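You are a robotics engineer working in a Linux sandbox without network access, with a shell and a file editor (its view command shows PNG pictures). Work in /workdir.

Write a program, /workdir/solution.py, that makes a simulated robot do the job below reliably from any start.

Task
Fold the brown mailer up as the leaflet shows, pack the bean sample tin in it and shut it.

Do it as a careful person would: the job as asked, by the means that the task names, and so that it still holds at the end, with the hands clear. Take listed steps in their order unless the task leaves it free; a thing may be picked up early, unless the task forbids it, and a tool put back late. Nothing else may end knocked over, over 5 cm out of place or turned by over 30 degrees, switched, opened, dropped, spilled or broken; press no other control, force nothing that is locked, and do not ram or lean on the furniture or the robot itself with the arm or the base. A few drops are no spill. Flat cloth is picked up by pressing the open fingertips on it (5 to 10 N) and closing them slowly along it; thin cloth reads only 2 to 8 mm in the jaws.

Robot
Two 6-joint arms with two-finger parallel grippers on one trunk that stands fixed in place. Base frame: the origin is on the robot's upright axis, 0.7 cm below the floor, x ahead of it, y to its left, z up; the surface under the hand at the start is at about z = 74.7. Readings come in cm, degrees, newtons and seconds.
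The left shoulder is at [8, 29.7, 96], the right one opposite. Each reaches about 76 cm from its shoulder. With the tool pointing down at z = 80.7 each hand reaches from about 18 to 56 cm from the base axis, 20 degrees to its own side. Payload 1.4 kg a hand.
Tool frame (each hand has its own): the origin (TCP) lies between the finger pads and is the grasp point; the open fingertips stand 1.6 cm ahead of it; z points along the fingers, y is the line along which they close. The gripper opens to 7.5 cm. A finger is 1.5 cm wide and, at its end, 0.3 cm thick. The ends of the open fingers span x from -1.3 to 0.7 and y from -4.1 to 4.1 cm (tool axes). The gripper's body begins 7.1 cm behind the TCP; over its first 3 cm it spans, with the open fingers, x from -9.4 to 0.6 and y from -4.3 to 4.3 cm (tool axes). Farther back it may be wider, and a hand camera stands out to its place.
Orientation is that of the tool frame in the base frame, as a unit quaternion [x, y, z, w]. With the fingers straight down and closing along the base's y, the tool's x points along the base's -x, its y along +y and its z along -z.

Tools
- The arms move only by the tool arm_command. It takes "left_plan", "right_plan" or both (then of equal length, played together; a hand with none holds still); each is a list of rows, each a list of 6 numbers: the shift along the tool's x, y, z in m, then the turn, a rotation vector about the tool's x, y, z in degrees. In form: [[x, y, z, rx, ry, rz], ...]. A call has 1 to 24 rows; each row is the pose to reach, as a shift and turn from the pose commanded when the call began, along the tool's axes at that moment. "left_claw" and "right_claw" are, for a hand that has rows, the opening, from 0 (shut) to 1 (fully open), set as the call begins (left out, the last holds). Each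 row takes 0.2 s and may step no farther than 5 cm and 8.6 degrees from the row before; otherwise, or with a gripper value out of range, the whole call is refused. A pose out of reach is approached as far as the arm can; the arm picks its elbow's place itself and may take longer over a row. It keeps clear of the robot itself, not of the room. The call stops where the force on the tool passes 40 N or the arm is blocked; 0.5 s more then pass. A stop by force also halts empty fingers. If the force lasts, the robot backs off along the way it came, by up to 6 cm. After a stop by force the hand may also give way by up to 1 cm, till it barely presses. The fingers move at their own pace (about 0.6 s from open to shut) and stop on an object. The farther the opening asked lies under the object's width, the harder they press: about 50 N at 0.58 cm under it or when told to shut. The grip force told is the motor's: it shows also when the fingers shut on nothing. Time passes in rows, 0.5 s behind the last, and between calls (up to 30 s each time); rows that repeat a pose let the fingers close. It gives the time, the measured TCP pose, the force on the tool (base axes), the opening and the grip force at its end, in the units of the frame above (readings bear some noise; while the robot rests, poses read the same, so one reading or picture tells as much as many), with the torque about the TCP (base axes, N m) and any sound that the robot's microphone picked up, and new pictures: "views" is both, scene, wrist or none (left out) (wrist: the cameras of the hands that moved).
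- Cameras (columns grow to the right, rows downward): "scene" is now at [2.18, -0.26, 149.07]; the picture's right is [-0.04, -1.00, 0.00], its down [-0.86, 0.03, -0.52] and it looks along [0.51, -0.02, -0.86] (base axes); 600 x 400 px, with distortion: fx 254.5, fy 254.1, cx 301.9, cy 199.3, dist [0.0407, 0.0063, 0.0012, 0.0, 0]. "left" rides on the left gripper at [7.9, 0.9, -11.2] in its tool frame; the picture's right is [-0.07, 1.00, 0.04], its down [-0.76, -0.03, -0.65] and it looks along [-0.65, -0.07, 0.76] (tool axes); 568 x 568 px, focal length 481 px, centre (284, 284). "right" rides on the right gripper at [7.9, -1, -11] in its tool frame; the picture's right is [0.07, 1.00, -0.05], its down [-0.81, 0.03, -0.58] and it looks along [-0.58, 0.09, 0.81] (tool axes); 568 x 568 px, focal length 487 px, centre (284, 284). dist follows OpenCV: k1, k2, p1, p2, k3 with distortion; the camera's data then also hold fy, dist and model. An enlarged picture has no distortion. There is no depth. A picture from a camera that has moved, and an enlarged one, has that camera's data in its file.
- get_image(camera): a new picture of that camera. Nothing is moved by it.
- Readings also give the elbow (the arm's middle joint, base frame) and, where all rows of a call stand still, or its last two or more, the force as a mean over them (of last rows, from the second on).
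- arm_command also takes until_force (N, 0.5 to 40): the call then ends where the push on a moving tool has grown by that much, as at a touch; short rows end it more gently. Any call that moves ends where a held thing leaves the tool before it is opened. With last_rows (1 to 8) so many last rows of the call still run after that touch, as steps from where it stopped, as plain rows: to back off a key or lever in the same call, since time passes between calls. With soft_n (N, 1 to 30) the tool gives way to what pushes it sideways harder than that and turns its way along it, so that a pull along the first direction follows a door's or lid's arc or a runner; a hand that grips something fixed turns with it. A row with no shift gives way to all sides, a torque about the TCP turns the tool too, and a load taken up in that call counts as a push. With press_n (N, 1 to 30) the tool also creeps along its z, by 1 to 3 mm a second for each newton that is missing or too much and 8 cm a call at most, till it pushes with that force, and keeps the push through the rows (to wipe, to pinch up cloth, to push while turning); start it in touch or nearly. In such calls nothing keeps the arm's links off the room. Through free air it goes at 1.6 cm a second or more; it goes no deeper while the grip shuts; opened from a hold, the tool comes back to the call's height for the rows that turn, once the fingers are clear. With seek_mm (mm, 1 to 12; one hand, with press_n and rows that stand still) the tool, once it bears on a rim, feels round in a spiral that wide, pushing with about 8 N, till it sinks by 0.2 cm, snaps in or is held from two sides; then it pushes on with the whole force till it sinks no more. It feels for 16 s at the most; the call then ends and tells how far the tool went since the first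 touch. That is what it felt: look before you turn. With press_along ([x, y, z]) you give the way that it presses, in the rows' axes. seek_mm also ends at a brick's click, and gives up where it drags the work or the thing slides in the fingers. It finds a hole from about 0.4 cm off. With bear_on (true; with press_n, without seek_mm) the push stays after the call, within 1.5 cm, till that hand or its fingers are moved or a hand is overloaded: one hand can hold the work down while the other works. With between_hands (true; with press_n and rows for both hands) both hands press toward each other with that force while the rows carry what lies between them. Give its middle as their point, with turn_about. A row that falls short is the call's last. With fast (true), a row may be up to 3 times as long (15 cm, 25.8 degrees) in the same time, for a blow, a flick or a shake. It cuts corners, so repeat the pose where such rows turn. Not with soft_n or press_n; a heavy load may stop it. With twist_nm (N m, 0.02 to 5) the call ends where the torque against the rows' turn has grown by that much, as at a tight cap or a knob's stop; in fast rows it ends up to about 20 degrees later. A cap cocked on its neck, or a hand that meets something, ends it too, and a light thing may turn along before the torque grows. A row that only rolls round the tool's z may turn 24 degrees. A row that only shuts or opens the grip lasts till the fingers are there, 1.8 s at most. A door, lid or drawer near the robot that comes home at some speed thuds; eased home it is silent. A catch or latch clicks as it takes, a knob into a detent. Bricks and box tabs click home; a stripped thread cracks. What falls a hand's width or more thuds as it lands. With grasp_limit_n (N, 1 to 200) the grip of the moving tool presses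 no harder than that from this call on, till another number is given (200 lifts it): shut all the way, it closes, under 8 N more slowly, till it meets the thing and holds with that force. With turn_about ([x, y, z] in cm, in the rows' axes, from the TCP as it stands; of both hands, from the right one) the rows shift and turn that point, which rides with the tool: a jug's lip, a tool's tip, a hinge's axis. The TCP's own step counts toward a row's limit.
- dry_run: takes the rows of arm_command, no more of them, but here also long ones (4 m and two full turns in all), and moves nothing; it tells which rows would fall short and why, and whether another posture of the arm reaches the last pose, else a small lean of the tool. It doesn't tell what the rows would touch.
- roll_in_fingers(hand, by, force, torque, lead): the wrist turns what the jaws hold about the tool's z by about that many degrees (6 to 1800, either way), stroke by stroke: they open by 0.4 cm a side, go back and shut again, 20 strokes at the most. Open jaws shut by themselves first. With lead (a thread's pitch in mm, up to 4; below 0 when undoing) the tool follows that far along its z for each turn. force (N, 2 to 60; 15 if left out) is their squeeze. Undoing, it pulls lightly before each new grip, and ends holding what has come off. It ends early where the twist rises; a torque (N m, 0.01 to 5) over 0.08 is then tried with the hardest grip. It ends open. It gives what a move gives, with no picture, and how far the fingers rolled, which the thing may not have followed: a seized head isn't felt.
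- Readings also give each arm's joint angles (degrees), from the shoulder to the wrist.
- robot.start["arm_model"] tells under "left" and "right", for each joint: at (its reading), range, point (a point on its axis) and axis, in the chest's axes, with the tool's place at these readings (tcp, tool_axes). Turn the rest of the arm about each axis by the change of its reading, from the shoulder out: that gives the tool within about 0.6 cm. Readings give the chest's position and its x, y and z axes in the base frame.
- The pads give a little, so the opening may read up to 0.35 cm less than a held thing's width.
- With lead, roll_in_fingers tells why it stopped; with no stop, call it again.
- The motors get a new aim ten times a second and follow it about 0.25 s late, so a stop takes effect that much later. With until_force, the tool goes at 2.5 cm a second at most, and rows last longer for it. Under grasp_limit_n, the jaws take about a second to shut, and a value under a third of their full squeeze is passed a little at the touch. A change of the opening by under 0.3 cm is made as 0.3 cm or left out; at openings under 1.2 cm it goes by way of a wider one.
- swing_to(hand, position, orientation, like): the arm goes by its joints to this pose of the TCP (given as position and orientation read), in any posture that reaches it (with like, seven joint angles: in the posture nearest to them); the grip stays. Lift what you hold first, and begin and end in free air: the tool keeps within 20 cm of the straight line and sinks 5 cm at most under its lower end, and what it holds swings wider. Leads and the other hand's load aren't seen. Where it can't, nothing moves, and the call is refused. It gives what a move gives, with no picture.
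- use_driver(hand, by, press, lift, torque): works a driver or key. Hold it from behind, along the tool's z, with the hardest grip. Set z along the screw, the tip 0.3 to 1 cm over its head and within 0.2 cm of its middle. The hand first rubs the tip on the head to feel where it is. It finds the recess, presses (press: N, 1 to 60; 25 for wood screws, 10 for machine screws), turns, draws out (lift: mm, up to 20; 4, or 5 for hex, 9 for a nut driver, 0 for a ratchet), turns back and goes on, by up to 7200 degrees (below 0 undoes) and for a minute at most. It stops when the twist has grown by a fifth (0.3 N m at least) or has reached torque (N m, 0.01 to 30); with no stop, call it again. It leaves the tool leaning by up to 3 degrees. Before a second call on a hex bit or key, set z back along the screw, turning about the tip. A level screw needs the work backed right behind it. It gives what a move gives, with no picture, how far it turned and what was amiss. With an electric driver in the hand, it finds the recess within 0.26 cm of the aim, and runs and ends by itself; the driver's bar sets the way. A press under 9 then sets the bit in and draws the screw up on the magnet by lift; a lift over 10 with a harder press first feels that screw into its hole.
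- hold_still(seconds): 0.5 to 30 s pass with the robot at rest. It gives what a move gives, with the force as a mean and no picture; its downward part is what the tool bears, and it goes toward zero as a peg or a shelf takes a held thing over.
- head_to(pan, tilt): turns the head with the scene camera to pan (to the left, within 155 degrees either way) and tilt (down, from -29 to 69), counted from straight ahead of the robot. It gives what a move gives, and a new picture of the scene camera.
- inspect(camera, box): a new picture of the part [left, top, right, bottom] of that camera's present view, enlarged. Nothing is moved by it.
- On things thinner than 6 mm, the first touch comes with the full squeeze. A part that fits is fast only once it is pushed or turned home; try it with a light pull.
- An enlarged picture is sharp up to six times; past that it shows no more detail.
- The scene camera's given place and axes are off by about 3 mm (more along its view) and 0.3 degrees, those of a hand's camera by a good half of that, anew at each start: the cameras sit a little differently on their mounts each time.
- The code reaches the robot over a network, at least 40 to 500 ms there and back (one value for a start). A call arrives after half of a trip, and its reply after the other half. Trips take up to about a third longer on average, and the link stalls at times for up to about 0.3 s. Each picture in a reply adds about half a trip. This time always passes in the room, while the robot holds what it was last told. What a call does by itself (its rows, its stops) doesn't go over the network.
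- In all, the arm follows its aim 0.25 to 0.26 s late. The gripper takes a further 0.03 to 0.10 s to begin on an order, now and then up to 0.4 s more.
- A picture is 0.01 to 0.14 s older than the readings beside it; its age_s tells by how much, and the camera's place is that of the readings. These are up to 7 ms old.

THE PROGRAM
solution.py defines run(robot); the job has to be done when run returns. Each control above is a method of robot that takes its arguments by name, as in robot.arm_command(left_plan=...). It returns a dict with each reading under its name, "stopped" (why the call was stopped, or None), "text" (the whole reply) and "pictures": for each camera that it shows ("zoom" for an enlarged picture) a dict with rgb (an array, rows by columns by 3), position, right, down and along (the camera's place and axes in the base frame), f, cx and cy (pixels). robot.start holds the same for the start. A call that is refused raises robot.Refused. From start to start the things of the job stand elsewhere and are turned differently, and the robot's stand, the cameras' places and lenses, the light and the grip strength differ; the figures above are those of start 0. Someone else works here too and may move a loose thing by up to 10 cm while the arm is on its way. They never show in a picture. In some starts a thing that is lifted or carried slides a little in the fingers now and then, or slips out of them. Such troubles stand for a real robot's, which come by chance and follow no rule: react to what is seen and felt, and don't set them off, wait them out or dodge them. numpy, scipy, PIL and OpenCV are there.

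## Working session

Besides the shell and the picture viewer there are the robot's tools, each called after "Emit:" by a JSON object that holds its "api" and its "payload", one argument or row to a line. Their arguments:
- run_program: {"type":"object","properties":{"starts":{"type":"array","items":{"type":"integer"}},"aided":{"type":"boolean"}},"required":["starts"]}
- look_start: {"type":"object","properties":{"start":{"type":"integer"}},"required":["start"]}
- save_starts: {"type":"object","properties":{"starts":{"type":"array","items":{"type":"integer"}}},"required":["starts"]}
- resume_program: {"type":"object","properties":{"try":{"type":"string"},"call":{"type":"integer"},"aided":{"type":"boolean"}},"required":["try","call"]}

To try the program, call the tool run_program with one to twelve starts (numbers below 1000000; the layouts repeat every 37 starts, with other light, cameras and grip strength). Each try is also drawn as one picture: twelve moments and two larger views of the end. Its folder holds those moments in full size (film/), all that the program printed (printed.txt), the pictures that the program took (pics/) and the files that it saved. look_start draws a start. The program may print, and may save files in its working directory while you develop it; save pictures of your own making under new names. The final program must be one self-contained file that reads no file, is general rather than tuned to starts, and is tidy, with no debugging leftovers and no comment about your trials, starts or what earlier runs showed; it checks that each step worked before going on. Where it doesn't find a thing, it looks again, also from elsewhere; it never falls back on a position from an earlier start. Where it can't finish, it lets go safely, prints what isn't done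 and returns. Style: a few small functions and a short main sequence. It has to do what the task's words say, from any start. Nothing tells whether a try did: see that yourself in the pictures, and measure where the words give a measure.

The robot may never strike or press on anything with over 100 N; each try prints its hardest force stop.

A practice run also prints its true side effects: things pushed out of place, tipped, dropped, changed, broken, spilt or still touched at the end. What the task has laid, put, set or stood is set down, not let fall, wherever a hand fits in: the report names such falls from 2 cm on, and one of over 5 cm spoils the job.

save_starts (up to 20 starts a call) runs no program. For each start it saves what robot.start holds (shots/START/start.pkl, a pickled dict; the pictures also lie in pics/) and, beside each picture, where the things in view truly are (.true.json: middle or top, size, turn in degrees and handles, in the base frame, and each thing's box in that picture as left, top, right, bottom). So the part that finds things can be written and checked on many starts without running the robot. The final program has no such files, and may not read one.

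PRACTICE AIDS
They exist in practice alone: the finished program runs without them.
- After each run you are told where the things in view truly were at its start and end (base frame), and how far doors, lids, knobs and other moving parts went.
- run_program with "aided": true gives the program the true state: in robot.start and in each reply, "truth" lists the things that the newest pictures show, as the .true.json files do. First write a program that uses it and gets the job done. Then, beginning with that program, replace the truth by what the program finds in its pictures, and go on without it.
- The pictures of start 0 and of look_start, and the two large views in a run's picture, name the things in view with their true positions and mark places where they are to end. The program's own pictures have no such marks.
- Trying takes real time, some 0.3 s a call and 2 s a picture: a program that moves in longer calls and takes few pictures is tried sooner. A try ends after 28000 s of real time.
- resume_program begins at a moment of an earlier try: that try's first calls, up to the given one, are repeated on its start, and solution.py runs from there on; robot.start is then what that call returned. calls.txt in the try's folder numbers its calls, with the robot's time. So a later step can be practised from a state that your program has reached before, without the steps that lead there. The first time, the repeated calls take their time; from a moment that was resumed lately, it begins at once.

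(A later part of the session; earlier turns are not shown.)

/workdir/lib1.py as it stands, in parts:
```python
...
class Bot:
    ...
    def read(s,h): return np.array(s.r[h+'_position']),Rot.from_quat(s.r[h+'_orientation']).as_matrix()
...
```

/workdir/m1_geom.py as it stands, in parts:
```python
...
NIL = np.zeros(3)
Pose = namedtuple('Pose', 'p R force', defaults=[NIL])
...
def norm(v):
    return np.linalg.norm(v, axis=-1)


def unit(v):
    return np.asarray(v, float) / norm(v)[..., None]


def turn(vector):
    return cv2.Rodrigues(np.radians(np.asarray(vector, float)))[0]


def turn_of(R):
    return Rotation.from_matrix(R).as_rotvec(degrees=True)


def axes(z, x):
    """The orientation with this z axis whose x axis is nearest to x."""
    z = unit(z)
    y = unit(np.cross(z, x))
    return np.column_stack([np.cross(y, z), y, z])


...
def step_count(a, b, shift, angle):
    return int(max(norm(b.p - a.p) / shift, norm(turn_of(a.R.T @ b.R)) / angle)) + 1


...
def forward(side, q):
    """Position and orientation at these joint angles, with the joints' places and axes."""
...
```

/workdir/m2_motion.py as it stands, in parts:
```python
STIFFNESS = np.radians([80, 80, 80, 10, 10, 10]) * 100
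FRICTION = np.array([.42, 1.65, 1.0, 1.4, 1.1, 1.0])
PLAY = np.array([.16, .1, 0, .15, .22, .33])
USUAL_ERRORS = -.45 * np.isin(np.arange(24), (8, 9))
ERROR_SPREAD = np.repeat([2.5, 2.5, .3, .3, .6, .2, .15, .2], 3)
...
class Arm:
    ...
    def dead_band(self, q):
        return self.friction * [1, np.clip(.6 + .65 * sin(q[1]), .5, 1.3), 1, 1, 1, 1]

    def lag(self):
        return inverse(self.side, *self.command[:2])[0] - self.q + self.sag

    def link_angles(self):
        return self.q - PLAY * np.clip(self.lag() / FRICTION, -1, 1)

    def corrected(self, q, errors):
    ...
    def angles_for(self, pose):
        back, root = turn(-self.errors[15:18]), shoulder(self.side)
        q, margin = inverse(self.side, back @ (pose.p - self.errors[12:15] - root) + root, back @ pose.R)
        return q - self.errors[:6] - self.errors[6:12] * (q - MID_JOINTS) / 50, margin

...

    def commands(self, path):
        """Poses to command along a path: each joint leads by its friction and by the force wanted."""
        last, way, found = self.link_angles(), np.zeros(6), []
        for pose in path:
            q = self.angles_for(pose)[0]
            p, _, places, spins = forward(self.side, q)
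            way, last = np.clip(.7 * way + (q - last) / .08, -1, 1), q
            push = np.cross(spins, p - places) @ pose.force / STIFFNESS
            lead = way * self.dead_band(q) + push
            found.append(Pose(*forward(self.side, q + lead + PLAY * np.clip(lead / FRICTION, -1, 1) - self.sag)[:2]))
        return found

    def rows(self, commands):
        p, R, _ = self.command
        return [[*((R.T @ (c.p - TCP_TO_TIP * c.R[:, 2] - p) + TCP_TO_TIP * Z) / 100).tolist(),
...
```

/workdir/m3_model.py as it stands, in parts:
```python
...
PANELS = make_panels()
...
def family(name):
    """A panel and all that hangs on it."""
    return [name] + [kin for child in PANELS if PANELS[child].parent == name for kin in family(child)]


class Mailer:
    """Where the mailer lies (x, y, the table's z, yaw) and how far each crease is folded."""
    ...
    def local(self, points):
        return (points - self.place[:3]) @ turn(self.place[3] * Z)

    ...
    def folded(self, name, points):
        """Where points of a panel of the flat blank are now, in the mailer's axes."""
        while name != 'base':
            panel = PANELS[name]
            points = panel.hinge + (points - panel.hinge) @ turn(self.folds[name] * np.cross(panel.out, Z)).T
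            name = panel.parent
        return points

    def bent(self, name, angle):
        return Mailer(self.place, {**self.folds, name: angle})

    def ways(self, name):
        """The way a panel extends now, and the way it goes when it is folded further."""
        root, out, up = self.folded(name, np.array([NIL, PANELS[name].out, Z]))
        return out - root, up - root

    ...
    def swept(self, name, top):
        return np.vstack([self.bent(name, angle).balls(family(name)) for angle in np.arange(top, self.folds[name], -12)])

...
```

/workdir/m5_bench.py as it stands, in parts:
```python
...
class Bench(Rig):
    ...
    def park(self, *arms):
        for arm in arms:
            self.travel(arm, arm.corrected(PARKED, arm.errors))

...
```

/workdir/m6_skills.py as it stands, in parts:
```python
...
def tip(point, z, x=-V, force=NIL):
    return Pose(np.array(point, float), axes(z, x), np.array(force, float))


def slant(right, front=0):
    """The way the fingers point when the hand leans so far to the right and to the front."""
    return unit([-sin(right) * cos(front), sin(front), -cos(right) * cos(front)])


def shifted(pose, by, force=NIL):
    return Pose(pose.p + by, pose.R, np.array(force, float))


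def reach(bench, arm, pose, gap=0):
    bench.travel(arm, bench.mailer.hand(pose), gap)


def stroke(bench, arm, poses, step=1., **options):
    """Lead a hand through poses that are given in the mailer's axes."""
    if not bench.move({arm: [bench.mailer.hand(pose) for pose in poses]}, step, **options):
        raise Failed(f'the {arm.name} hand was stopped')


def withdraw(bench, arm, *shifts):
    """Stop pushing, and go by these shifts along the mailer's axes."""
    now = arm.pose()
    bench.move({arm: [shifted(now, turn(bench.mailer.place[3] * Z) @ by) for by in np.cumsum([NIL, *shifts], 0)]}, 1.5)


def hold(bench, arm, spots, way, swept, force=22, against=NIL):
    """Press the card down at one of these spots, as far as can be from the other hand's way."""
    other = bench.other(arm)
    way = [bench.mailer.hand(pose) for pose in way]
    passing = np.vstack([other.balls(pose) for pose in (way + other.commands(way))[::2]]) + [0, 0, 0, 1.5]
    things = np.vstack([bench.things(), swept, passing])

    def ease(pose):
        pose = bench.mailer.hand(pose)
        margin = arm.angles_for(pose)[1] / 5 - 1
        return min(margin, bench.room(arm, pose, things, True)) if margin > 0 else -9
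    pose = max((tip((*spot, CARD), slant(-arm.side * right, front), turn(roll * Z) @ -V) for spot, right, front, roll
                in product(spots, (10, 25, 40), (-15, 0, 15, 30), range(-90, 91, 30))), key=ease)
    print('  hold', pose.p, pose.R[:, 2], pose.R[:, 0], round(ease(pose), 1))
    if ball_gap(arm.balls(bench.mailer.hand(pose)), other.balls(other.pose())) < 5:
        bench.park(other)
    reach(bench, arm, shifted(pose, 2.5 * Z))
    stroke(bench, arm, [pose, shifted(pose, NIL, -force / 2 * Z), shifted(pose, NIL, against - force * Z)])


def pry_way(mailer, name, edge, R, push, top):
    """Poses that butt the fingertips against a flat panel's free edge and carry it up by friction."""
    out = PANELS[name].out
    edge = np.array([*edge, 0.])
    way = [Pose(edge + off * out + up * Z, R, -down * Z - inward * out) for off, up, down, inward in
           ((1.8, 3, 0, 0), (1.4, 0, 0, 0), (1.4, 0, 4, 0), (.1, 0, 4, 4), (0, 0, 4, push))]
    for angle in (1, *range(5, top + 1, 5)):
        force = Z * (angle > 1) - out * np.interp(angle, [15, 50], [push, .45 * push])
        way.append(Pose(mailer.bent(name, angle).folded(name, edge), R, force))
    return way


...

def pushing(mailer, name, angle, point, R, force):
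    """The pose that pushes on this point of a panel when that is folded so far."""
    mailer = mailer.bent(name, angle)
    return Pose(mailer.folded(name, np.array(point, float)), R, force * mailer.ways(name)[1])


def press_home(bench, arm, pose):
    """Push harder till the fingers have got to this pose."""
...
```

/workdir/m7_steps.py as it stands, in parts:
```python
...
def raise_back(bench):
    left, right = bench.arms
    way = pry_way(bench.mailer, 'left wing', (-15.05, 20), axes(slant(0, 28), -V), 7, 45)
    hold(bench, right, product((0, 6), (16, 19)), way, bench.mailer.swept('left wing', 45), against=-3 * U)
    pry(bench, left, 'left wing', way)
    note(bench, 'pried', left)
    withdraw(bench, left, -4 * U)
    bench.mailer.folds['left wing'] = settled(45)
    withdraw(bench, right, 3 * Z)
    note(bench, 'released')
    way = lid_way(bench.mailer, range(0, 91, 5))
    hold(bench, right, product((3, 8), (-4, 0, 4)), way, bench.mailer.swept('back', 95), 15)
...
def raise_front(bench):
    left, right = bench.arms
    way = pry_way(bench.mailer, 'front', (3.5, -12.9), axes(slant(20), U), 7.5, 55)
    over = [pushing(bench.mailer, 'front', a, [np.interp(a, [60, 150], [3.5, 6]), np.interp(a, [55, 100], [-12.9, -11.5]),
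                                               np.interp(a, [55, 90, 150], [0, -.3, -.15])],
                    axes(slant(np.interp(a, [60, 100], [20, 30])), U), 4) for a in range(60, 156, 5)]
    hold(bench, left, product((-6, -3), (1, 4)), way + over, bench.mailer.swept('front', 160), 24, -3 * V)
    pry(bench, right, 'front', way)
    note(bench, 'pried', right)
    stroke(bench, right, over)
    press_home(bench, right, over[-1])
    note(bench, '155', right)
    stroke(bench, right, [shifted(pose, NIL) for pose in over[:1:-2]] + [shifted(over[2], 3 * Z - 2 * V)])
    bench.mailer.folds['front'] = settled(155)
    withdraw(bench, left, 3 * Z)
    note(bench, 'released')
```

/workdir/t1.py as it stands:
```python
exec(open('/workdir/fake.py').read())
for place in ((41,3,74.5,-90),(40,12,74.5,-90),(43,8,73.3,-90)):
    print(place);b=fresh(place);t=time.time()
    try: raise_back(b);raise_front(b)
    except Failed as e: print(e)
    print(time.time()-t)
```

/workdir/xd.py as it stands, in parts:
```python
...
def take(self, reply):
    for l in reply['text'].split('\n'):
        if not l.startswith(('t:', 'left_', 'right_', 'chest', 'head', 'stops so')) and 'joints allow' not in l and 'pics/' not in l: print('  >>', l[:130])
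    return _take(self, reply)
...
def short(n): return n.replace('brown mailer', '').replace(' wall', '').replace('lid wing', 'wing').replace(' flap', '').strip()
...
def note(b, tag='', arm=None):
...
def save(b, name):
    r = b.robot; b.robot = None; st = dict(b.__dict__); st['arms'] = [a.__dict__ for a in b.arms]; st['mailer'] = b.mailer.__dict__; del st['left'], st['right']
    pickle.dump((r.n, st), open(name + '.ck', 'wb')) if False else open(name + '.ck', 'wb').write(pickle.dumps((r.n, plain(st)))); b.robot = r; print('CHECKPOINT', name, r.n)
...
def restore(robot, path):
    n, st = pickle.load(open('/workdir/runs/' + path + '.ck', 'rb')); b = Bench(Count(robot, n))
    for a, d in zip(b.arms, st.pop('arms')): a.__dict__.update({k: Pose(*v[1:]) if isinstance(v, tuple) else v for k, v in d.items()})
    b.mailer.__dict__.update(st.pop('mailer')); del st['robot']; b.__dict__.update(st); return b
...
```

```bash
cd /workdir && python3 - <<'E'
s=open('m2_motion.py').read()
s=s.replace("PLAY = np.array([.16, .1, 0, .15, .22, .33])\n","PLAY, FLEX = np.array([.16, .1, 0, .15, .22, .33]), .06\n")
s=s.replace("""        return self.q - PLAY * np.clip(self.lag() / FRICTION, -1, 1)
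""","""        free = np.clip(self.lag(), -FRICTION, FRICTION)
        return self.q - PLAY * free / FRICTION - FLEX * (self.lag() - free)
""")
s=s.replace("""        last, way, found = self.link_angles(), np.zeros(6), []
        for pose in path:
            q = self.angles_for(pose)[0]
            p, _, places, spins = forward(self.side, q)
            way, last = np.clip(.7 * way + (q - last) / .08, -1, 1), q
            push = np.cross(spins, p - places) @ pose.force / STIFFNESS
            lead = way * self.dead_band(q) + push
            found.append(Pose(*forward(self.side, q + lead + PLAY * np.clip(lead / FRICTION, -1, 1) - self.sag)[:2]))
        return found
""","""        last, way, found = self.link_angles(), np.zeros(6), []
        last = last + FLEX * self.strain(last, self.pushing)
        for pose in path:
            q = self.angles_for(pose)[0]
            strain = self.strain(q, pose.force)
            q = q + FLEX * strain
            way, last = np.clip(.7 * way + (q - last) / .08, -1, 1), q
            lead = way * self.dead_band(q) + strain
            found.append(Pose(*forward(self.side, q + lead + PLAY * np.clip(lead / FRICTION, -1, 1) - self.sag)[:2],
                              pose.force))
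        return found
""").replace("self.pushing","self.command.force")
s=s.replace("""    def commands(self, path):""","""    def strain(self, q, force):
        p, _, places, spins = forward(self.side, q)
        return np.cross(spins, p - places) @ force / STIFFNESS

    def commands(self, path):""")
open('m2_motion.py','w').write(s)
s=open('m6_skills.py').read()
s=s.replace("((1.8, 3, 0, 0), (1.4, 0, 0, 0), (1.4, 0, 4, 0), (.1, 0, 4, 4), (0, 0, 4, push))","((1.8, 3, 0, 0), (1.2, 0, 0, 0), (1.2, 0, 3, 0), (.2, 0, 3, 4), (.1, 0, 3, push))")
s=s.replace("np.interp(angle, [15, 50], [push, .45 * push])","np.interp(angle, [25, 55], [push, .6 * push])")
open('m6_skills.py','w').write(s)
s=open('m7_steps.py').read()
s=s.replace("-V), 7, 45)","-V), 10, 45)").replace("U), 7.5, 55)","U), 11, 55)").replace("against=-3 * U","24, -4 * U").replace("24, -3 * V","26, -5 * V")
open('m7_steps.py','w').write(s)
E
cat > x3.py <<'E'
def main(robot):
    b=restore(robot,'013_start3/dragged');note(b);L,R=b.arms
    try:
        raise_back(b);save(b,'back');raise_front(b);b.park(*b.arms);note(b,'parked');save(b,'front')
    except Failed as e: print(e);withdraw(b,L,3*Z);b.park(L)
    P=tip((-22,-12,0),slant(0,0));reach(b,L,shifted(P,3*Z));stroke(b,L,[P,shifted(P,NIL,-24*Z)])
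    for f in (8,11,14,17,20):
        stroke(b,L,[shifted(P,NIL,-24*Z+f*V)]);print(f,L.command.p-L.read.p,L.pose().p-L.goal.p,b.reply['left_ft_force'])
E
./mk x3.py
```

```text
(no output)
```

Emit:
{"api": "resume_program", "payload": {
  "try": "013_start3",
  "call": 102,
  "aided": true
}}

```text
start 3: the program ran to its end; ended at 386 s after 55 calls; force stops 0; side effects: none; picture: runs/025_start3/film.png
truly, at the start (base frame, cm): brown mailer middle [37.5, -1.5, 75.0], turned -86.0 degrees; bean sample tin middle [57.6, -26.7, 76.5], turned -24.0 degrees; brown mailer inside top [37.9, -1.5, 75.1], turned -86.0 degrees; brown mailer right inner wall middle [38.9, -22.4, 75.0], turned to 0.0 degrees (shut 90.0, open 0.0); brown mailer right wall top middle [38.6, -18.9, 75.0], turned to 0.0 degrees (shut 90.0, open 0.0); brown mailer right outer wall middle [38.4, -15.5, 75.0], turned to 0.0 degrees (shut 90.0, open 0.0); brown mailer right front ear middle [28.7, -15.6, 75.0], turned to -0.0 degrees (shut 90.0, open 0.0); brown mailer left front ear middle [26.9, 11.3, 75.0], turned to -0.0 degrees (shut 90.0, open 0.0); brown mailer front wall middle [27.7, -2.2, 75.0], turned to 0.0 degrees (shut 90.0, open 0.0); brown mailer right back ear middle [48.0, -14.3, 75.0], turned to 0.0 degrees (shut 90.0, open 0.0); brown mailer left outer wall middle [36.5, 12.5, 75.0], turned to 0.0 degrees (shut 90.0, open 0.0); brown mailer left wall top middle [36.3, 15.9, 75.0], turned to 0.0 degrees (shut 90.0, open 0.0); brown mailer left inner wall middle [36.1, 19.4, 75.0], turned to 0.0 degrees (shut 90.0, open 0.0); brown mailer left back ear middle [46.2, 12.6, 75.0], turned to 0.0 degrees (shut 90.0, open 0.0); brown mailer back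 wall middle [47.3, -0.8, 75.0], turned to -0.0 degrees (shut 90.0, open 0.0); brown mailer right lid wing middle [57.8, -12.2, 75.0], turned to 0.0 degrees (shut 90.0, open 0.0)
truly, at the end (base frame, cm): brown mailer middle [41.2, 2.9, 75.0], turned -87.0 degrees; bean sample tin middle [57.6, -26.7, 76.5], turned -24.0 degrees; brown mailer inside top [41.6, 2.9, 75.1], turned -87.0 degrees; brown mailer left front ear middle [30.9, 15.9, 75.0], turned to 0.0 degrees (shut 90.0, open 0.0); brown mailer left inner wall middle [40.2, 23.8, 75.0], turned to -0.0 degrees (shut 90.0, open 0.0); brown mailer left wall top middle [40.4, 20.3, 75.0], turned to -0.0 degrees (shut 90.0, open 0.0); brown mailer left outer wall middle [40.6, 16.8, 75.0], turned to 0.0 degrees (shut 90.0, open 0.0); brown mailer front wall middle [31.4, 2.4, 75.0], turned to 0.0 degrees (shut 90.0, open 0.0); brown mailer left back ear middle [50.2, 16.8, 75.0], turned to 0.0 degrees (shut 90.0, open 0.0); brown mailer back wall middle [51.0, 3.3, 75.0], turned to 0.0 degrees (shut 90.0, open 0.0); brown mailer left lid wing middle [60.2, 15.6, 75.8], turned to 19.0 degrees (shut 90.0, open 0.0); brown mailer right front ear middle [32.1, -11.0, 75.0], turned to 0.0 degrees (shut 90.0, open 0.0); brown mailer right outer wall middle [41.8, -11.1, 75.0], turned to 0.0 degrees (shut 90.0, open 0.0); brown mailer lid middle [60.6, 3.7, 75.0], turned to -0.0 degrees (shut 90.0, open 0.0); brown mailer right wall top middle [41.9, -14.6, 75.0], turned to -0.1 degrees (shut 90.0, open 0.0); brown mailer right back ear middle [51.4, -10.2, 75.0], turned to 0.0 degrees (shut 90.0, open 0.0)
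truly, parts that move: brown mailer right inner wall turns from 90 (shut) to 0 (open) degrees: 0 at the start, 0 to 0.1 on the way, 0.1 at the end; brown mailer right wall top turns from 90 (shut) to 0 (open) degrees: 0 at the start, -0.1 to 0.2 on the way, -0.1 at the end; brown mailer right outer wall turns from 90 (shut) to 0 (open) degrees: 0 at the start, 0 to 0 on the way, 0 at the end; brown mailer right front ear turns from 90 (shut) to 0 (open) degrees: -0 at the start, -0 to -0 on the way, 0 at the end; brown mailer left front ear turns from 90 (shut) to 0 (open) degrees: -0 at the start, -0 to -0 on the way, 0 at the end; brown mailer front wall turns from 90 (shut) to 0 (open) degrees: 0 at the start, 0 to 13.2 on the way, 0 at the end; brown mailer right back ear turns from 90 (shut) to 0 (open) degrees: 0 at the start, 0 to 0.1 on the way, 0 at the end; brown mailer left outer wall turns from 90 (shut) to 0 (open) degrees: 0 at the start, 0 to 0 on the way, 0 at the end
103  
  hold [ 6.  16.   0.3] [-0.2  0.5 -0.9] [-0.6 -0.7 -0.3] 4.5
  slip -0.1
110 pried l tip [-6.8 20.   5.5] err [6.8 0.  1.7] m22 Lwing=17 
113 released MOVED [-0.2 -0.   0.  -0.3] tilt 0 
  hold [ 3.  -4.   0.3] [-0.2  0.3 -1. ] [ 1.   0.  -0.2] 5.2
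118 20 l tip [-13.8  18.9   3.9] err [-0.4 -0.1 -0.5] m46 Lwing=37 back=7 lid=3 
120 90 l tip [-9.9  6.5 12.7] err [ 0.1 -0.9 -0. ] m25 back=-0 Lwing=19 
123 released 
  hold [20.  -4.   0.3] [-0.4  0.3 -0.9] [-0.5 -0.9 -0. ] 4.3
  short -0.74128 160 l tip [-10.3  -5.2   4. ] err [-0.3 -0.7 -0.6] m57 
132 released 
CHECKPOINT back 132
  hold [-6.   4.   0.3] [ 0.2  0.  -1. ] [-0.5 -0.9 -0.1] 3.4
  slip 0.8
139 pried r tip [ 2.  -4.8  7.6] err [-1.5  5.6  2.4] m60 MOVED [ 0.6 -0.2  0.   3.1] tilt 0 lid=-0 
  short -1.13142 155 r tip [ 6.5 -1.2  1.8] err [ 0.5  1.2 -0.7] m62 
145 released 
150 parked 
CHECKPOINT front 150
8 [10.7 -0.7  0.4] [-0.7  0.2 -0.1] [-10.0, -1.2, 16.3]
11 [13.4 -1.5  1.6] [-0.8  0.2 -0.1] [-13.6, -1.3, 16.1]
14 [16.2 -1.5  3. ] [-0.8  0.2 -0.1] [-17.3, -1.5, 15.8]
  >> stopped in row 2 (left hand): the arm was blocked (hand on something outside); the commanded pose is now the measured one
EXC Failed('the left hand was stopped') [('main', 969), ('stroke', 740)]
```

```bash
cd /workdir && cat > x4.py <<'E'
def main(robot):
    b=restore(robot,'013_start3/dragged');L,R=b.arms;note(b)
    b.park(R);P=tip((-1,4.5,.3),slant(-45,-10),-V-.5*U);reach(b,L,shifted(P,3*Z));stroke(b,L,[P,shifted(P,NIL,-12*Z),shifted(P,NIL,-26*Z-5*V)])
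    for name,edge,Rr,push in (('front',(2.5,-12.9),axes(slant(15),U),10),('right inner',(23.85,0),axes(slant(0,15),-V),6)):
        out=PANELS[name].out;way=pry_way(b.mailer,name,edge,Rr,push,5);nm=name.replace('inner','outer');e=np.array([*edge,0.])
        reach(b,R,way[0]);stroke(b,R,way[1:5],.7)
        for a in (0,2,4,7,10,13,16,19,22,26,30):
            if a: stroke(b,R,[Pose(b.mailer.bent(nm,a).folded(nm,e),Rr,Z-push*out)],.7)
            T={short(t['name']):t for t in b.robot.get_image(camera='right')['truth']};p=b.mailer.local(R.pose().p)
            m=Mailer(b.mailer.place,{n:T[n]['now'] if n in T else 0 for n in PANELS});c=m.folded(name,e)
            print(a,[T[n]['now'] for n in family(nm) if n in T and 'ear' not in n],'in %.2f up %.2f'%((c-p)@out,p[2]-c[2]),(np.array(b.reply['right_ft_force'])@turn(-90*Z)).round(),T['']['tilt'])
            if (c-p)@out>2: break
        withdraw(b,R,2*Z+3*out)
E
./mk x4.py
```

```text
(no output)
```

Emit:
{"api": "resume_program", "payload": {
  "try": "013_start3",
  "call": 102,
  "aided": true
}}

```text
start 3: the program ran to its end; ended at 318 s after 52 calls; force stops 0; side effects: roast box is still touched; picture: runs/026_start3/film.png
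truly, at the start (base frame, cm): brown mailer middle [37.5, -1.5, 75.0], turned -86.0 degrees; bean sample tin middle [57.6, -26.7, 76.5], turned -24.0 degrees; brown mailer inside top [37.9, -1.5, 75.1], turned -86.0 degrees; brown mailer right inner wall middle [38.9, -22.4, 75.0], turned to 0.0 degrees (shut 90.0, open 0.0); brown mailer right wall top middle [38.6, -18.9, 75.0], turned to 0.0 degrees (shut 90.0, open 0.0); brown mailer right outer wall middle [38.4, -15.5, 75.0], turned to 0.0 degrees (shut 90.0, open 0.0); brown mailer right front ear middle [28.7, -15.6, 75.0], turned to -0.0 degrees (shut 90.0, open 0.0); brown mailer left front ear middle [26.9, 11.3, 75.0], turned to -0.0 degrees (shut 90.0, open 0.0); brown mailer front wall middle [27.7, -2.2, 75.0], turned to 0.0 degrees (shut 90.0, open 0.0); brown mailer right back ear middle [48.0, -14.3, 75.0], turned to 0.0 degrees (shut 90.0, open 0.0); brown mailer left outer wall middle [36.5, 12.5, 75.0], turned to 0.0 degrees (shut 90.0, open 0.0); brown mailer left wall top middle [36.3, 15.9, 75.0], turned to 0.0 degrees (shut 90.0, open 0.0); brown mailer left inner wall middle [36.1, 19.4, 75.0], turned to 0.0 degrees (shut 90.0, open 0.0); brown mailer left back ear middle [46.2, 12.6, 75.0], turned to 0.0 degrees (shut 90.0, open 0.0); brown mailer back wall middle [47.3, -0.8, 75.0], turned to -0.0 degrees (shut 90.0, open 0.0); brown mailer right lid wing middle [57.8, -12.2, 75.0], turned to 0.0 degrees (shut 90.0, open 0.0)
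truly, at the end (base frame, cm): brown mailer middle [40.7, 3.0, 75.0], turned -90.0 degrees; bean sample tin middle [57.6, -26.7, 76.5], turned -24.0 degrees; brown mailer inside top [41.1, 3.0, 75.1], turned -90.0 degrees; brown mailer back wall middle [50.5, 3.1, 75.0], turned to 0.0 degrees (shut 90.0, open 0.0); brown mailer right inner wall middle [40.8, -17.8, 75.5], turned to -1.1 degrees (shut 90.0, open 0.0); brown mailer left back ear middle [50.3, 16.6, 75.0], turned to 0.0 degrees (shut 90.0, open 0.0); brown mailer right wall top middle [40.8, -14.4, 75.1], turned to 6.7 degrees (shut 90.0, open 0.0); brown mailer left outer wall middle [40.7, 17.0, 75.0], turned to 0.0 degrees (shut 90.0, open 0.0); brown mailer right outer wall middle [40.7, -11.0, 75.0], turned to 0.6 degrees (shut 90.0, open 0.0); brown mailer front wall middle [30.9, 3.0, 75.1], turned to 2.3 degrees (shut 90.0, open 0.0); brown mailer lid middle [60.2, 3.1, 75.0], turned to 0.0 degrees (shut 90.0, open 0.0); brown mailer left wall top middle [40.7, 20.5, 75.0], turned to -0.0 degrees (shut 90.0, open 0.0); brown mailer right back ear middle [50.4, -10.4, 75.0], turned to 0.0 degrees (shut 90.0, open 0.0); brown mailer right front ear middle [31.1, -10.5, 75.1], turned to 0.0 degrees (shut 90.0, open 0.0); brown mailer left lid wing middle [60.3, 15.2, 75.0], turned to 0.0 degrees (shut 90.0, open 0.0); brown mailer left front ear middle [31.0, 16.5, 75.1], turned to 0.0 degrees (shut 90.0, open 0.0)
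truly, parts that move: brown mailer right inner wall turns from 90 (shut) to 0 (open) degrees: 0 at the start, -1.1 to 14.5 on the way, -1.1 at the end; brown mailer right wall top turns from 90 (shut) to 0 (open) degrees: 0 at the start, 0 to 25.6 on the way, 6.7 at the end; brown mailer right outer wall turns from 90 (shut) to 0 (open) degrees: 0 at the start, 0 to 15 on the way, 0.6 at the end; brown mailer right front ear turns from 90 (shut) to 0 (open) degrees: -0 at the start, -0 to -0 on the way, 0 at the end; brown mailer left front ear turns from 90 (shut) to 0 (open) degrees: -0 at the start, -0 to -0 on the way, 0 at the end; brown mailer front wall turns from 90 (shut) to 0 (open) degrees: 0 at the start, 0 to 18.4 on the way, 2.3 at the end; brown mailer right back ear turns from 90 (shut) to 0 (open) degrees: 0 at the start, 0 to 0 on the way, 0 at the end; brown mailer left outer wall turns from 90 (shut) to 0 (open) degrees: 0 at the start, 0 to 0 on the way, 0 at the end
103  
0 [-0.0] in -0.11 up -0.14 [  6. -14.   5.] 0
2 [0.6] in -0.06 up -0.12 [  6. -11.  -4.] 0
4 [1.3] in -0.04 up -0.12 [ 2. -8. -4.] 0
7 [3.1] in -0.04 up -0.10 [  2. -10.  -5.] 0
10 [8.2] in -0.03 up -0.10 [  1. -10.  -5.] 0
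13 [9.0] in 0.01 up -0.14 [  4. -11.  -5.] 0
16 [12.0] in 0.00 up -0.11 [ 1. -9. -6.] 0
19 [13.0] in 0.02 up -0.11 [  2. -10.  -6.] 0
22 [2.3] in 0.34 up 1.65 [ 0. -9. -6.] 0
26 [2.3] in 7.28 up 5.35 [ 1. -1. -3.] 0
0 [-0.0, 0.1, 0.0] in -0.23 up -0.11 [10. -6.  3.] 0
2 [0.3, 1.9, 1.9] in -0.25 up -0.14 [ 6.  3. -3.] 0
4 [0.6, 3.8, 3.7] in -0.22 up -0.09 [ 8. -1. -4.] 0
7 [2.8, 5.6, 5.3] in -0.17 up -0.13 [ 8. -2. -3.] 0
10 [4.4, 7.2, 6.9] in -0.17 up -0.10 [ 7. -3. -4.] 0
13 [5.1, 10.2, 9.8] in -0.17 up -0.13 [ 8. -1. -3.] 0
16 [7.6, 10.2, 9.8] in -0.19 up -0.16 [ 5. -2. -4.] 0
19 [9.1, 13.0, 12.3] in -0.14 up -0.12 [ 6. -1. -3.] 0
22 [12.4, 13.0, 12.3] in -0.19 up -0.24 [ 4. -1. -4.] 0
26 [15.0, 20.4, 14.5] in -0.21 up -0.24 [ 4.  0. -2.] 0
30 [14.4, 25.6, 14.5] in -0.18 up -0.25 [ 6. -6.  0.] 0
```

```bash
cd /workdir && cat > x4.py <<'E'
def one(b,R,name,edge,Rr,push,gap):
        out=PANELS[name].out;off=-Rr[:,1]*np.sign(Rr[:,1]@out)*gap/2;sh=lambda P:P._replace(p=P.p+off)
        way=[sh(P) for P in pry_way(b.mailer,name,edge,Rr,push,5)];nm=name.replace('inner','outer');e=np.array([*edge,0.])
        way.insert(4,way[4]._replace(force=-3*Z-max(push,8)*out))
        reach(b,R,way[0],gap);stroke(b,R,way[1:6],.7);print(name)
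        for a in (0,7,14,20,26,34,45):
            if a: stroke(b,R,[sh(Pose(b.mailer.bent(nm,a).folded(nm,e),Rr,Z-push*out*min(1,28/a)))],.7)
            T={short(t['name']):t for t in b.take(b.robot.get_image(camera=R.name))['truth']};p=b.mailer.local(R.pose().p-R.pose().R@Rr.T@off)
            m=Mailer(b.mailer.place,{n:T[n]['now'] if n in T else 0 for n in PANELS});c=m.folded(name,e)
            print(a,[T[n]['now'] for n in family(nm) if n in T and 'ear' not in n],'in %.2f up %.2f'%((c-p)@out,p[2]-c[2]))
            if (c-p)@out>2: break
        withdraw(b,R,1*Z+3*out,3*Z);note(b)
def main(robot):
    b=restore(robot,'013_start3/dragged');L,R=b.arms;note(b)
    def hd(A,P,F): reach(b,A,shifted(P,3*Z));stroke(b,A,[P,shifted(P,NIL,-12*Z),shifted(P,NIL,F)])
    b.park(L);hd(R,tip((6,18,.3),slant(30,30)),-24*Z-4*U);one(b,L,'left wing',(-15.05,20),axes(slant(-14,25),-V),9,5)
    withdraw(b,R,3*Z);hd(R,tip((3,0,.3),slant(30,10)),-24*Z-3*U);one(b,L,'left inner',(-23.85,0),axes(slant(-14,10),-V),4,5)
    withdraw(b,R,3*Z);b.park(R);hd(L,tip((-1,4.5,.3),slant(-45,-10),-V-.5*U),-26*Z-5*V)
    one(b,R,'front',(3,-12.9),axes(slant(15,12),U),10,4.5)
E
./mk x4.py
```

```text
(no output)
```

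Emit:
{"api": "resume_program", "payload": {
  "try": "013_start3",
  "call": 102,
  "aided": true
}}

```text
start 3: the program ran to its end; ended at 273 s after 10 calls; force stops 0; side effects: roast box lid is still touched; roast box left dust is still touched; picture: runs/027_start3/film.png
truly, at the start (base frame, cm): brown mailer middle [37.5, -1.5, 75.0], turned -86.0 degrees; bean sample tin middle [57.6, -26.7, 76.5], turned -24.0 degrees; brown mailer inside top [37.9, -1.5, 75.1], turned -86.0 degrees; brown mailer right inner wall middle [38.9, -22.4, 75.0], turned to 0.0 degrees (shut 90.0, open 0.0); brown mailer right wall top middle [38.6, -18.9, 75.0], turned to 0.0 degrees (shut 90.0, open 0.0); brown mailer right outer wall middle [38.4, -15.5, 75.0], turned to 0.0 degrees (shut 90.0, open 0.0); brown mailer right front ear middle [28.7, -15.6, 75.0], turned to -0.0 degrees (shut 90.0, open 0.0); brown mailer left front ear middle [26.9, 11.3, 75.0], turned to -0.0 degrees (shut 90.0, open 0.0); brown mailer front wall middle [27.7, -2.2, 75.0], turned to 0.0 degrees (shut 90.0, open 0.0); brown mailer right back ear middle [48.0, -14.3, 75.0], turned to 0.0 degrees (shut 90.0, open 0.0); brown mailer left outer wall middle [36.5, 12.5, 75.0], turned to 0.0 degrees (shut 90.0, open 0.0); brown mailer left wall top middle [36.3, 15.9, 75.0], turned to 0.0 degrees (shut 90.0, open 0.0); brown mailer left inner wall middle [36.1, 19.4, 75.0], turned to 0.0 degrees (shut 90.0, open 0.0); brown mailer left back ear middle [46.2, 12.6, 75.0], turned to 0.0 degrees (shut 90.0, open 0.0); brown mailer back wall middle [47.3, -0.8, 75.0], turned to -0.0 degrees (shut 90.0, open 0.0); brown mailer right lid wing middle [57.8, -12.2, 75.0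], turned to 0.0 degrees (shut 90.0, open 0.0)
truly, at the end (base frame, cm): brown mailer middle [40.7, 3.0, 75.0], turned -90.0 degrees; bean sample tin middle [57.6, -26.7, 76.5], turned -24.0 degrees; brown mailer inside top [41.1, 3.0, 75.2], turned -90.0 degrees; brown mailer left lid wing middle [60.3, 15.1, 75.0], turned to -0.0 degrees (shut 90.0, open 0.0); brown mailer right lid wing middle [60.4, -9.0, 75.0], turned to 0.1 degrees (shut 90.0, open 0.0); brown mailer lid middle [60.2, 3.1, 75.0], turned to 0.0 degrees (shut 90.0, open 0.0); brown mailer left back ear middle [50.4, 16.5, 75.0], turned to 0.0 degrees (shut 90.0, open 0.0); brown mailer back wall middle [50.6, 3.0, 75.0], turned to -0.0 degrees (shut 90.0, open 0.0); brown mailer right back ear middle [50.4, -10.4, 75.0], turned to 0.0 degrees (shut 90.0, open 0.0); brown mailer tuck flap middle [69.5, 3.1, 75.0], turned to 0.0 degrees (shut 90.0, open 0.0); brown mailer right outer wall middle [40.8, -11.0, 75.0], turned to 0.0 degrees (shut 90.0, open 0.0); brown mailer left outer wall middle [40.7, 17.0, 75.0], turned to -0.0 degrees (shut 90.0, open 0.0); brown mailer left wall top middle [40.7, 20.5, 75.0], turned to -0.0 degrees (shut 90.0, open 0.0); brown mailer right wall top middle [40.8, -14.5, 75.0], turned to 0.2 degrees (shut 90.0, open 0.0); brown mailer left inner wall middle [40.7, 23.9, 75.0], turned to -0.0 degrees (shut 90.0, open 0.0); leaflet middle [78.0, 28.9, 88.1], turned -69.0 degrees
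truly, parts that move: brown mailer right inner wall turns from 90 (shut) to 0 (open) degrees: 0 at the start, 0 to 0 on the way, 0 at the end; brown mailer right wall top turns from 90 (shut) to 0 (open) degrees: 0 at the start, 0 to 0.2 on the way, 0.2 at the end; brown mailer right outer wall turns from 90 (shut) to 0 (open) degrees: 0 at the start, 0 to 0 on the way, 0 at the end; brown mailer right front ear turns from 90 (shut) to 0 (open) degrees: -0 at the start, -0 to -0 on the way, 0 at the end; brown mailer left front ear turns from 90 (shut) to 0 (open) degrees: -0 at the start, -0 to -0 on the way, 0 at the end; brown mailer front wall turns from 90 (shut) to 0 (open) degrees: 0 at the start, 0 to 0 on the way, 0 at the end; brown mailer right back ear turns from 90 (shut) to 0 (open) degrees: 0 at the start, 0 to 0 on the way, 0 at the end; brown mailer left outer wall turns from 90 (shut) to 0 (open) degrees: 0 at the start, 0 to 0 on the way, -0 at the end
103  
left wing
  >> taken
EXC KeyError('left_orientation') [('main', 977), ('one', 969), ('take', 895), ('take', 233), ('take', 157)]
```

```bash
cd /workdir && sed -i "s/b.take(b.robot.get_image(camera=R.name))/b.robot.get_image(camera=R.name)/" x4.py && ./mk x4.py
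```

```text
(no output)
```

Emit:
{"api": "resume_program", "payload": {
  "try": "013_start3",
  "call": 102,
  "aided": true
}}

```text
start 3: the program ran to its end; ended at 350 s after 53 calls; force stops 0; side effects: roast box is still touched; picture: runs/028_start3/film.png
truly, at the start (base frame, cm): brown mailer middle [37.5, -1.5, 75.0], turned -86.0 degrees; bean sample tin middle [57.6, -26.7, 76.5], turned -24.0 degrees; brown mailer inside top [37.9, -1.5, 75.1], turned -86.0 degrees; brown mailer right inner wall middle [38.9, -22.4, 75.0], turned to 0.0 degrees (shut 90.0, open 0.0); brown mailer right wall top middle [38.6, -18.9, 75.0], turned to 0.0 degrees (shut 90.0, open 0.0); brown mailer right outer wall middle [38.4, -15.5, 75.0], turned to 0.0 degrees (shut 90.0, open 0.0); brown mailer right front ear middle [28.7, -15.6, 75.0], turned to -0.0 degrees (shut 90.0, open 0.0); brown mailer left front ear middle [26.9, 11.3, 75.0], turned to -0.0 degrees (shut 90.0, open 0.0); brown mailer front wall middle [27.7, -2.2, 75.0], turned to 0.0 degrees (shut 90.0, open 0.0); brown mailer right back ear middle [48.0, -14.3, 75.0], turned to 0.0 degrees (shut 90.0, open 0.0); brown mailer left outer wall middle [36.5, 12.5, 75.0], turned to 0.0 degrees (shut 90.0, open 0.0); brown mailer left wall top middle [36.3, 15.9, 75.0], turned to 0.0 degrees (shut 90.0, open 0.0); brown mailer left inner wall middle [36.1, 19.4, 75.0], turned to 0.0 degrees (shut 90.0, open 0.0); brown mailer left back ear middle [46.2, 12.6, 75.0], turned to 0.0 degrees (shut 90.0, open 0.0); brown mailer back wall middle [47.3, -0.8, 75.0], turned to -0.0 degrees (shut 90.0, open 0.0); brown mailer right lid wing middle [57.8, -12.2, 75.0], turned to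 0.0 degrees (shut 90.0, open 0.0)
truly, at the end (base frame, cm): brown mailer middle [39.9, 2.8, 75.0], turned -91.0 degrees; bean sample tin middle [57.6, -26.7, 76.5], turned -24.0 degrees; brown mailer inside top [40.3, 2.8, 75.1], turned -91.0 degrees; brown mailer back wall middle [49.7, 2.7, 75.0], turned to 0.0 degrees (shut 90.0, open 0.0); brown mailer front wall middle [30.1, 2.9, 75.0], turned to 0.0 degrees (shut 90.0, open 0.0); brown mailer left back ear middle [49.7, 16.2, 75.0], turned to 0.0 degrees (shut 90.0, open 0.0); brown mailer left outer wall middle [40.0, 16.8, 75.0], turned to 0.3 degrees (shut 90.0, open 0.0); brown mailer right front ear middle [30.1, -10.6, 75.0], turned to 0.0 degrees (shut 90.0, open 0.0); brown mailer lid middle [59.3, 2.6, 75.0], turned to -0.0 degrees (shut 90.0, open 0.0); brown mailer left wall top middle [40.1, 20.3, 75.0], turned to -0.4 degrees (shut 90.0, open 0.0); brown mailer right back ear middle [49.4, -10.8, 75.0], turned to 0.0 degrees (shut 90.0, open 0.0); brown mailer right outer wall middle [39.7, -11.2, 75.0], turned to 0.0 degrees (shut 90.0, open 0.0); brown mailer left lid wing middle [59.6, 14.6, 75.4], turned to 10.1 degrees (shut 90.0, open 0.0); brown mailer left front ear middle [30.4, 16.4, 75.0], turned to 0.0 degrees (shut 90.0, open 0.0); brown mailer left inner wall middle [40.1, 23.7, 75.0], turned to -0.2 degrees (shut 90.0, open 0.0); brown mailer right wall top middle [39.7, -14.7, 75.0], turned to 0.2 degrees (shut 90.0, open 0.0)
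truly, parts that move: brown mailer right inner wall turns from 90 (shut) to 0 (open) degrees: 0 at the start, 0 to 0 on the way, 0 at the end; brown mailer right wall top turns from 90 (shut) to 0 (open) degrees: 0 at the start, 0 to 0.2 on the way, 0.2 at the end; brown mailer right outer wall turns from 90 (shut) to 0 (open) degrees: 0 at the start, 0 to 0 on the way, 0 at the end; brown mailer right front ear turns from 90 (shut) to 0 (open) degrees: -0 at the start, -0 to -0 on the way, 0 at the end; brown mailer left front ear turns from 90 (shut) to 0 (open) degrees: -0 at the start, -0 to -0 on the way, 0 at the end; brown mailer front wall turns from 90 (shut) to 0 (open) degrees: 0 at the start, 0 to 3.9 on the way, 0 at the end; brown mailer right back ear turns from 90 (shut) to 0 (open) degrees: 0 at the start, 0 to 0 on the way, 0 at the end; brown mailer left outer wall turns from 90 (shut) to 0 (open) degrees: 0 at the start, 0 to 8.8 on the way, 0.3 at the end
103  
left wing
0 [-0.0] in 0.09 up 0.17
7 [0.0] in 0.02 up 0.11
14 [7.6] in 0.08 up 0.15
20 [11.8] in 0.08 up 0.11
26 [10.1] in 0.67 up 1.90
34 [10.1] in 7.79 up 3.17
124  Lwing=10 
left inner
0 [0.0, -0.0, 0.0] in 0.33 up 0.09
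7 [5.1, 3.0, 2.7] in 0.27 up 0.07
14 [8.8, 6.3, 5.8] in 0.34 up 0.11
20 [0.3, -0.4, -0.2] in 2.39 up 4.82
138  MOVED [-0.8 -0.2  0.  -0.8] tilt 0 
front
0 [-0.0] in 0.19 up -0.03
7 [3.9] in 0.26 up -0.01
14 [0.0] in 4.15 up 3.18
155
```

```bash
cd /workdir
python3 - <<'E'
s=open('m1_geom.py').read()
s=s.replace("return int(max(norm(b.p - a.p) / shift, norm(turn_of(a.R.T @ b.R)) / angle)) + 1","return int(max(norm(b.p - a.p) / shift, norm(turn_of(a.R.T @ b.R)) / angle, norm(b.force - a.force) / 4)) + 1")
open('m1_geom.py','w').write(s)
s=open('m6_skills.py').read()
a=s.index("def pry_way");b=s.index("def pushing")
s=s[:a]+'''def pry_way(mailer, name, edge, R, push, bend, top):
    """Poses that butt the fingertips against a flat panel's free edge and carry it up by friction."""
    out = PANELS[name].out
    edge = np.array([*edge, 0.])
    way = [Pose(edge + off * out + up * Z, R, -down * Z - inward * out) for off, up, down, inward in
           ((1.8, 3, 0, 0), (1.2, 0, 0, 0), (1.2, 0, 3, 0), (.2, 0, 3, 5), (.1, 0, 3, push))]
    for angle in (1, *range(5, top + 1, 5)):
        along, up = mailer.bent(name, angle).ways(name)
        force = up * bend * min(1, angle / 14) - along * np.interp(angle, [30, 60], [push, 0])
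        way.append(Pose(mailer.bent(name, angle).folded(name, edge), R, force))
    return way


def pry(bench, arm, way):
    """Lift a panel's edge along this way. False if it slips off, for then the fingers shoot on."""
    reach(bench, arm, way[0])
    stroke(bench, arm, way[1:5], .7)
    stroke(bench, arm, way[5:12], .7)
    slip = (bench.mailer.local(arm.pose().p) - way[:12][-1].p) @ unit(way[:12][-1].force)
    note(bench, 'slip %.1f' % slip, arm)
    return slip < 2.5


'''+s[b:]
s=s.replace("[pose, shifted(pose, NIL, -force / 2 * Z), shifted(pose, NIL, against - force * Z)]","[pose, shifted(pose, NIL, -force * Z), shifted(pose, NIL, against - force * Z)]")
open('m6_skills.py','w').write(s)
E
cat > m7_steps.py <<'E'

# ---------------------------------------------------------------- the leaflet's steps

def settled(angle):
    """Where a crease comes to rest after it was folded so far."""
    return .58 * (angle - 14)


def lid_way(mailer, angles):
    return [pushing(mailer, 'back', a, [-8, 19.5, np.interp(a, [0, 10, 60, 120, 160], [0, -.6, -.6, -.6, -.1])],
                    axes(slant(np.interp(a, [20, 160], [-56, -35]), np.interp(a, [30, 90], [20, 0])), -V), min(2.4, a / 6))
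            for a in angles]


def raise_back(bench):
    left, right = bench.arms
    way = pry_way(bench.mailer, 'left wing', (-15.05, 20), axes(slant(0, 28), -V), 12, 3.3, 45)
    hold(bench, right, product((0, 6), (18, 21)), way, bench.mailer.swept('left wing', 45), 26, -6 * U)
    if pry(bench, left, way):
        stroke(bench, left, way[12:])
    note(bench, 'pried', left)
    withdraw(bench, left, -4 * U)
    bench.mailer.folds['left wing'] = settled(45)
    withdraw(bench, right, 3 * Z)
    note(bench, 'released')
    way = lid_way(bench.mailer, range(0, 91, 5))
    hold(bench, right, product((3, 8), (-4, 0, 4)), way, bench.mailer.swept('back', 95), 26)
    reach(bench, left, shifted(way[0], 2 * Z - 9.5 * U))
    stroke(bench, left, [shifted(way[0], -8.5 * U, -Z), shifted(way[0], -5 * U, 3 * U), shifted(way[0], NIL, 4 * U)], .7)
    note(bench, 'under', left)
    stroke(bench, left, [shifted(pose, NIL, pose.force + 2.5 * U) for pose in way[:5]])
    note(bench, '20', left)
    stroke(bench, left, [shifted(pose, NIL, pose.force + 2 * U) for pose in way[5:]], 1.5)
    note(bench, '90', left)
    stroke(bench, left, way[:6:-1] + [shifted(way[6], NIL), shifted(way[6], -9 * U)], 2)
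    bench.mailer.folds['back'] = settled(90)
    withdraw(bench, right, 3 * Z)
    note(bench, 'released')
    way = lid_way(bench.mailer, range(30, 161, 5))
    hold(bench, right, product((14, 20), (-4, 0, 4)), way, bench.mailer.swept('back', 165), 20)
    stroke(bench, left, way, 1.5)
    press_home(bench, left, way[-1])
    note(bench, '160', left)
    stroke(bench, left, [shifted(pose, NIL) for pose in way[:6:-1]] + [shifted(way[7], -11 * U)], 2)
    bench.mailer.folds['back'] = settled(155)
    withdraw(bench, right, 3 * Z)
    note(bench, 'released')


def raise_front(bench):
    left, right = bench.arms
    first = pry_way(bench.mailer, 'front', (3, -12.9), axes(slant(20), U), 15, 5, 30)
    way = pry_way(bench.mailer, 'front', (3, -12.9), axes(slant(20, 15), U), 9, 5, 55)
    over = [pushing(bench.mailer, 'front', a, [np.interp(a, [60, 150], [3, 6]), np.interp(a, [55, 100], [-12.9, -11.5]),
                                               np.interp(a, [55, 90, 150], [0, -.3, -.15])],
                    axes(slant(np.interp(a, [60, 100], [20, 30]), 15), U), 5.5) for a in range(60, 156, 5)]
    hold(bench, left, product((-6, -3, 0), (1, 4)), first + way + over, bench.mailer.swept('front', 160), 27, -7 * V)
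    pry(bench, right, first)
    withdraw(bench, right, -3 * V)
    note(bench, 'released')
    pry(bench, right, way)
    stroke(bench, right, way[12:] + over)
    press_home(bench, right, over[-1])
    note(bench, '155', right)
    stroke(bench, right, [shifted(pose, NIL) for pose in over[:1:-2]] + [shifted(over[2], 3 * Z - 2 * V)])
    bench.mailer.folds['front'] = settled(155)
    withdraw(bench, left, 3 * Z)
    note(bench, 'released')
E
cat > x3.py <<'E'
def main(robot):
    b=restore(robot,'013_start3/dragged');note(b);L,R=b.arms
    raise_back(b);save(b,'back');raise_front(b);b.park(*b.arms);note(b,'parked');save(b,'front')
E
sed -i 's/for place in .*/for place in ((41,3,74.5,-90),(42,12,73.5,-90)):/' t1.py; python3 t1.py; ./mk x3.py
```

```text
(41, 3, 74.5, -90)
  hold [ 6.  18.   0.3] [-0.2  0.5 -0.9] [-0.6 -0.7 -0.3] 4.5
  hold [ 3.  -4.   0.3] [-0.2  0.3 -1. ] [ 1.   0.  -0.2] 5.2
   ! [('raise_back', 29)] TABLE 0.6 l:left wing -0.6 (2/3 ball 5)
   ! [('raise_back', 31)] TABLE 0.6 l:left wing -0.6 (0/5 ball 9)
  hold [20.  -4.   0.3] [-0.4  0.3 -0.9] [-0.5 -0.9 -0. ] 4.3
   ! [('raise_back', 41)] l:lid 0.5 (0/27 ball 19) l:left wing -1.4 (0/27 ball 27)
  short 0.00  hold [-6.   4.   0.3] [ 0.6  0.3 -0.7] [-0.8  0.2 -0.6] -0.1
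  short 0.003.256049156188965
(42, 12, 73.5, -90)
  hold [ 6.  18.   0.3] [-0.4  0.5 -0.8] [-0.8 -0.5  0.1] 3.0
  hold [ 3.  -4.   0.3] [-0.2  0.3 -1. ] [ 1.   0.  -0.2] 5.2
   ! [('raise_back', 28)] LIMIT left 22/24 m0 [-15.  92.  15.  59.  33.   3.]
   ! [('raise_back', 29)] LIMIT left 0/3 m0 [-14.  96.  18.  53.  35.   5.] TABLE 0.6 l:left wing -0.6 (2/3 ball 5)
   ! [('raise_back', 31)] TABLE 0.6 l:left wing -0.6 (0/5 ball 9)
  hold [20.  -4.   0.3] [-0.4  0.3 -0.9] [-0.5 -0.9 -0. ] 4.3
   ! [('raise_back', 41)] l:lid 0.5 (0/27 ball 19) l:left wing -1.4 (0/27 ball 27)
  short 0.00   ! [('raise_back', 44)] LIMIT left 20/21 m-5 [-17.  81.  16.  93.  39. -18.]
  hold [-6.   4.   0.3] [ 0.6  0.3 -0.7] [-0.8  0.2 -0.6] 0.0
   ! [('raise_front', 57)] LIMIT left 0/52 m-1 [-16.  75.  17.  89.  43. -18.]
  short 0.003.612575054168701
```

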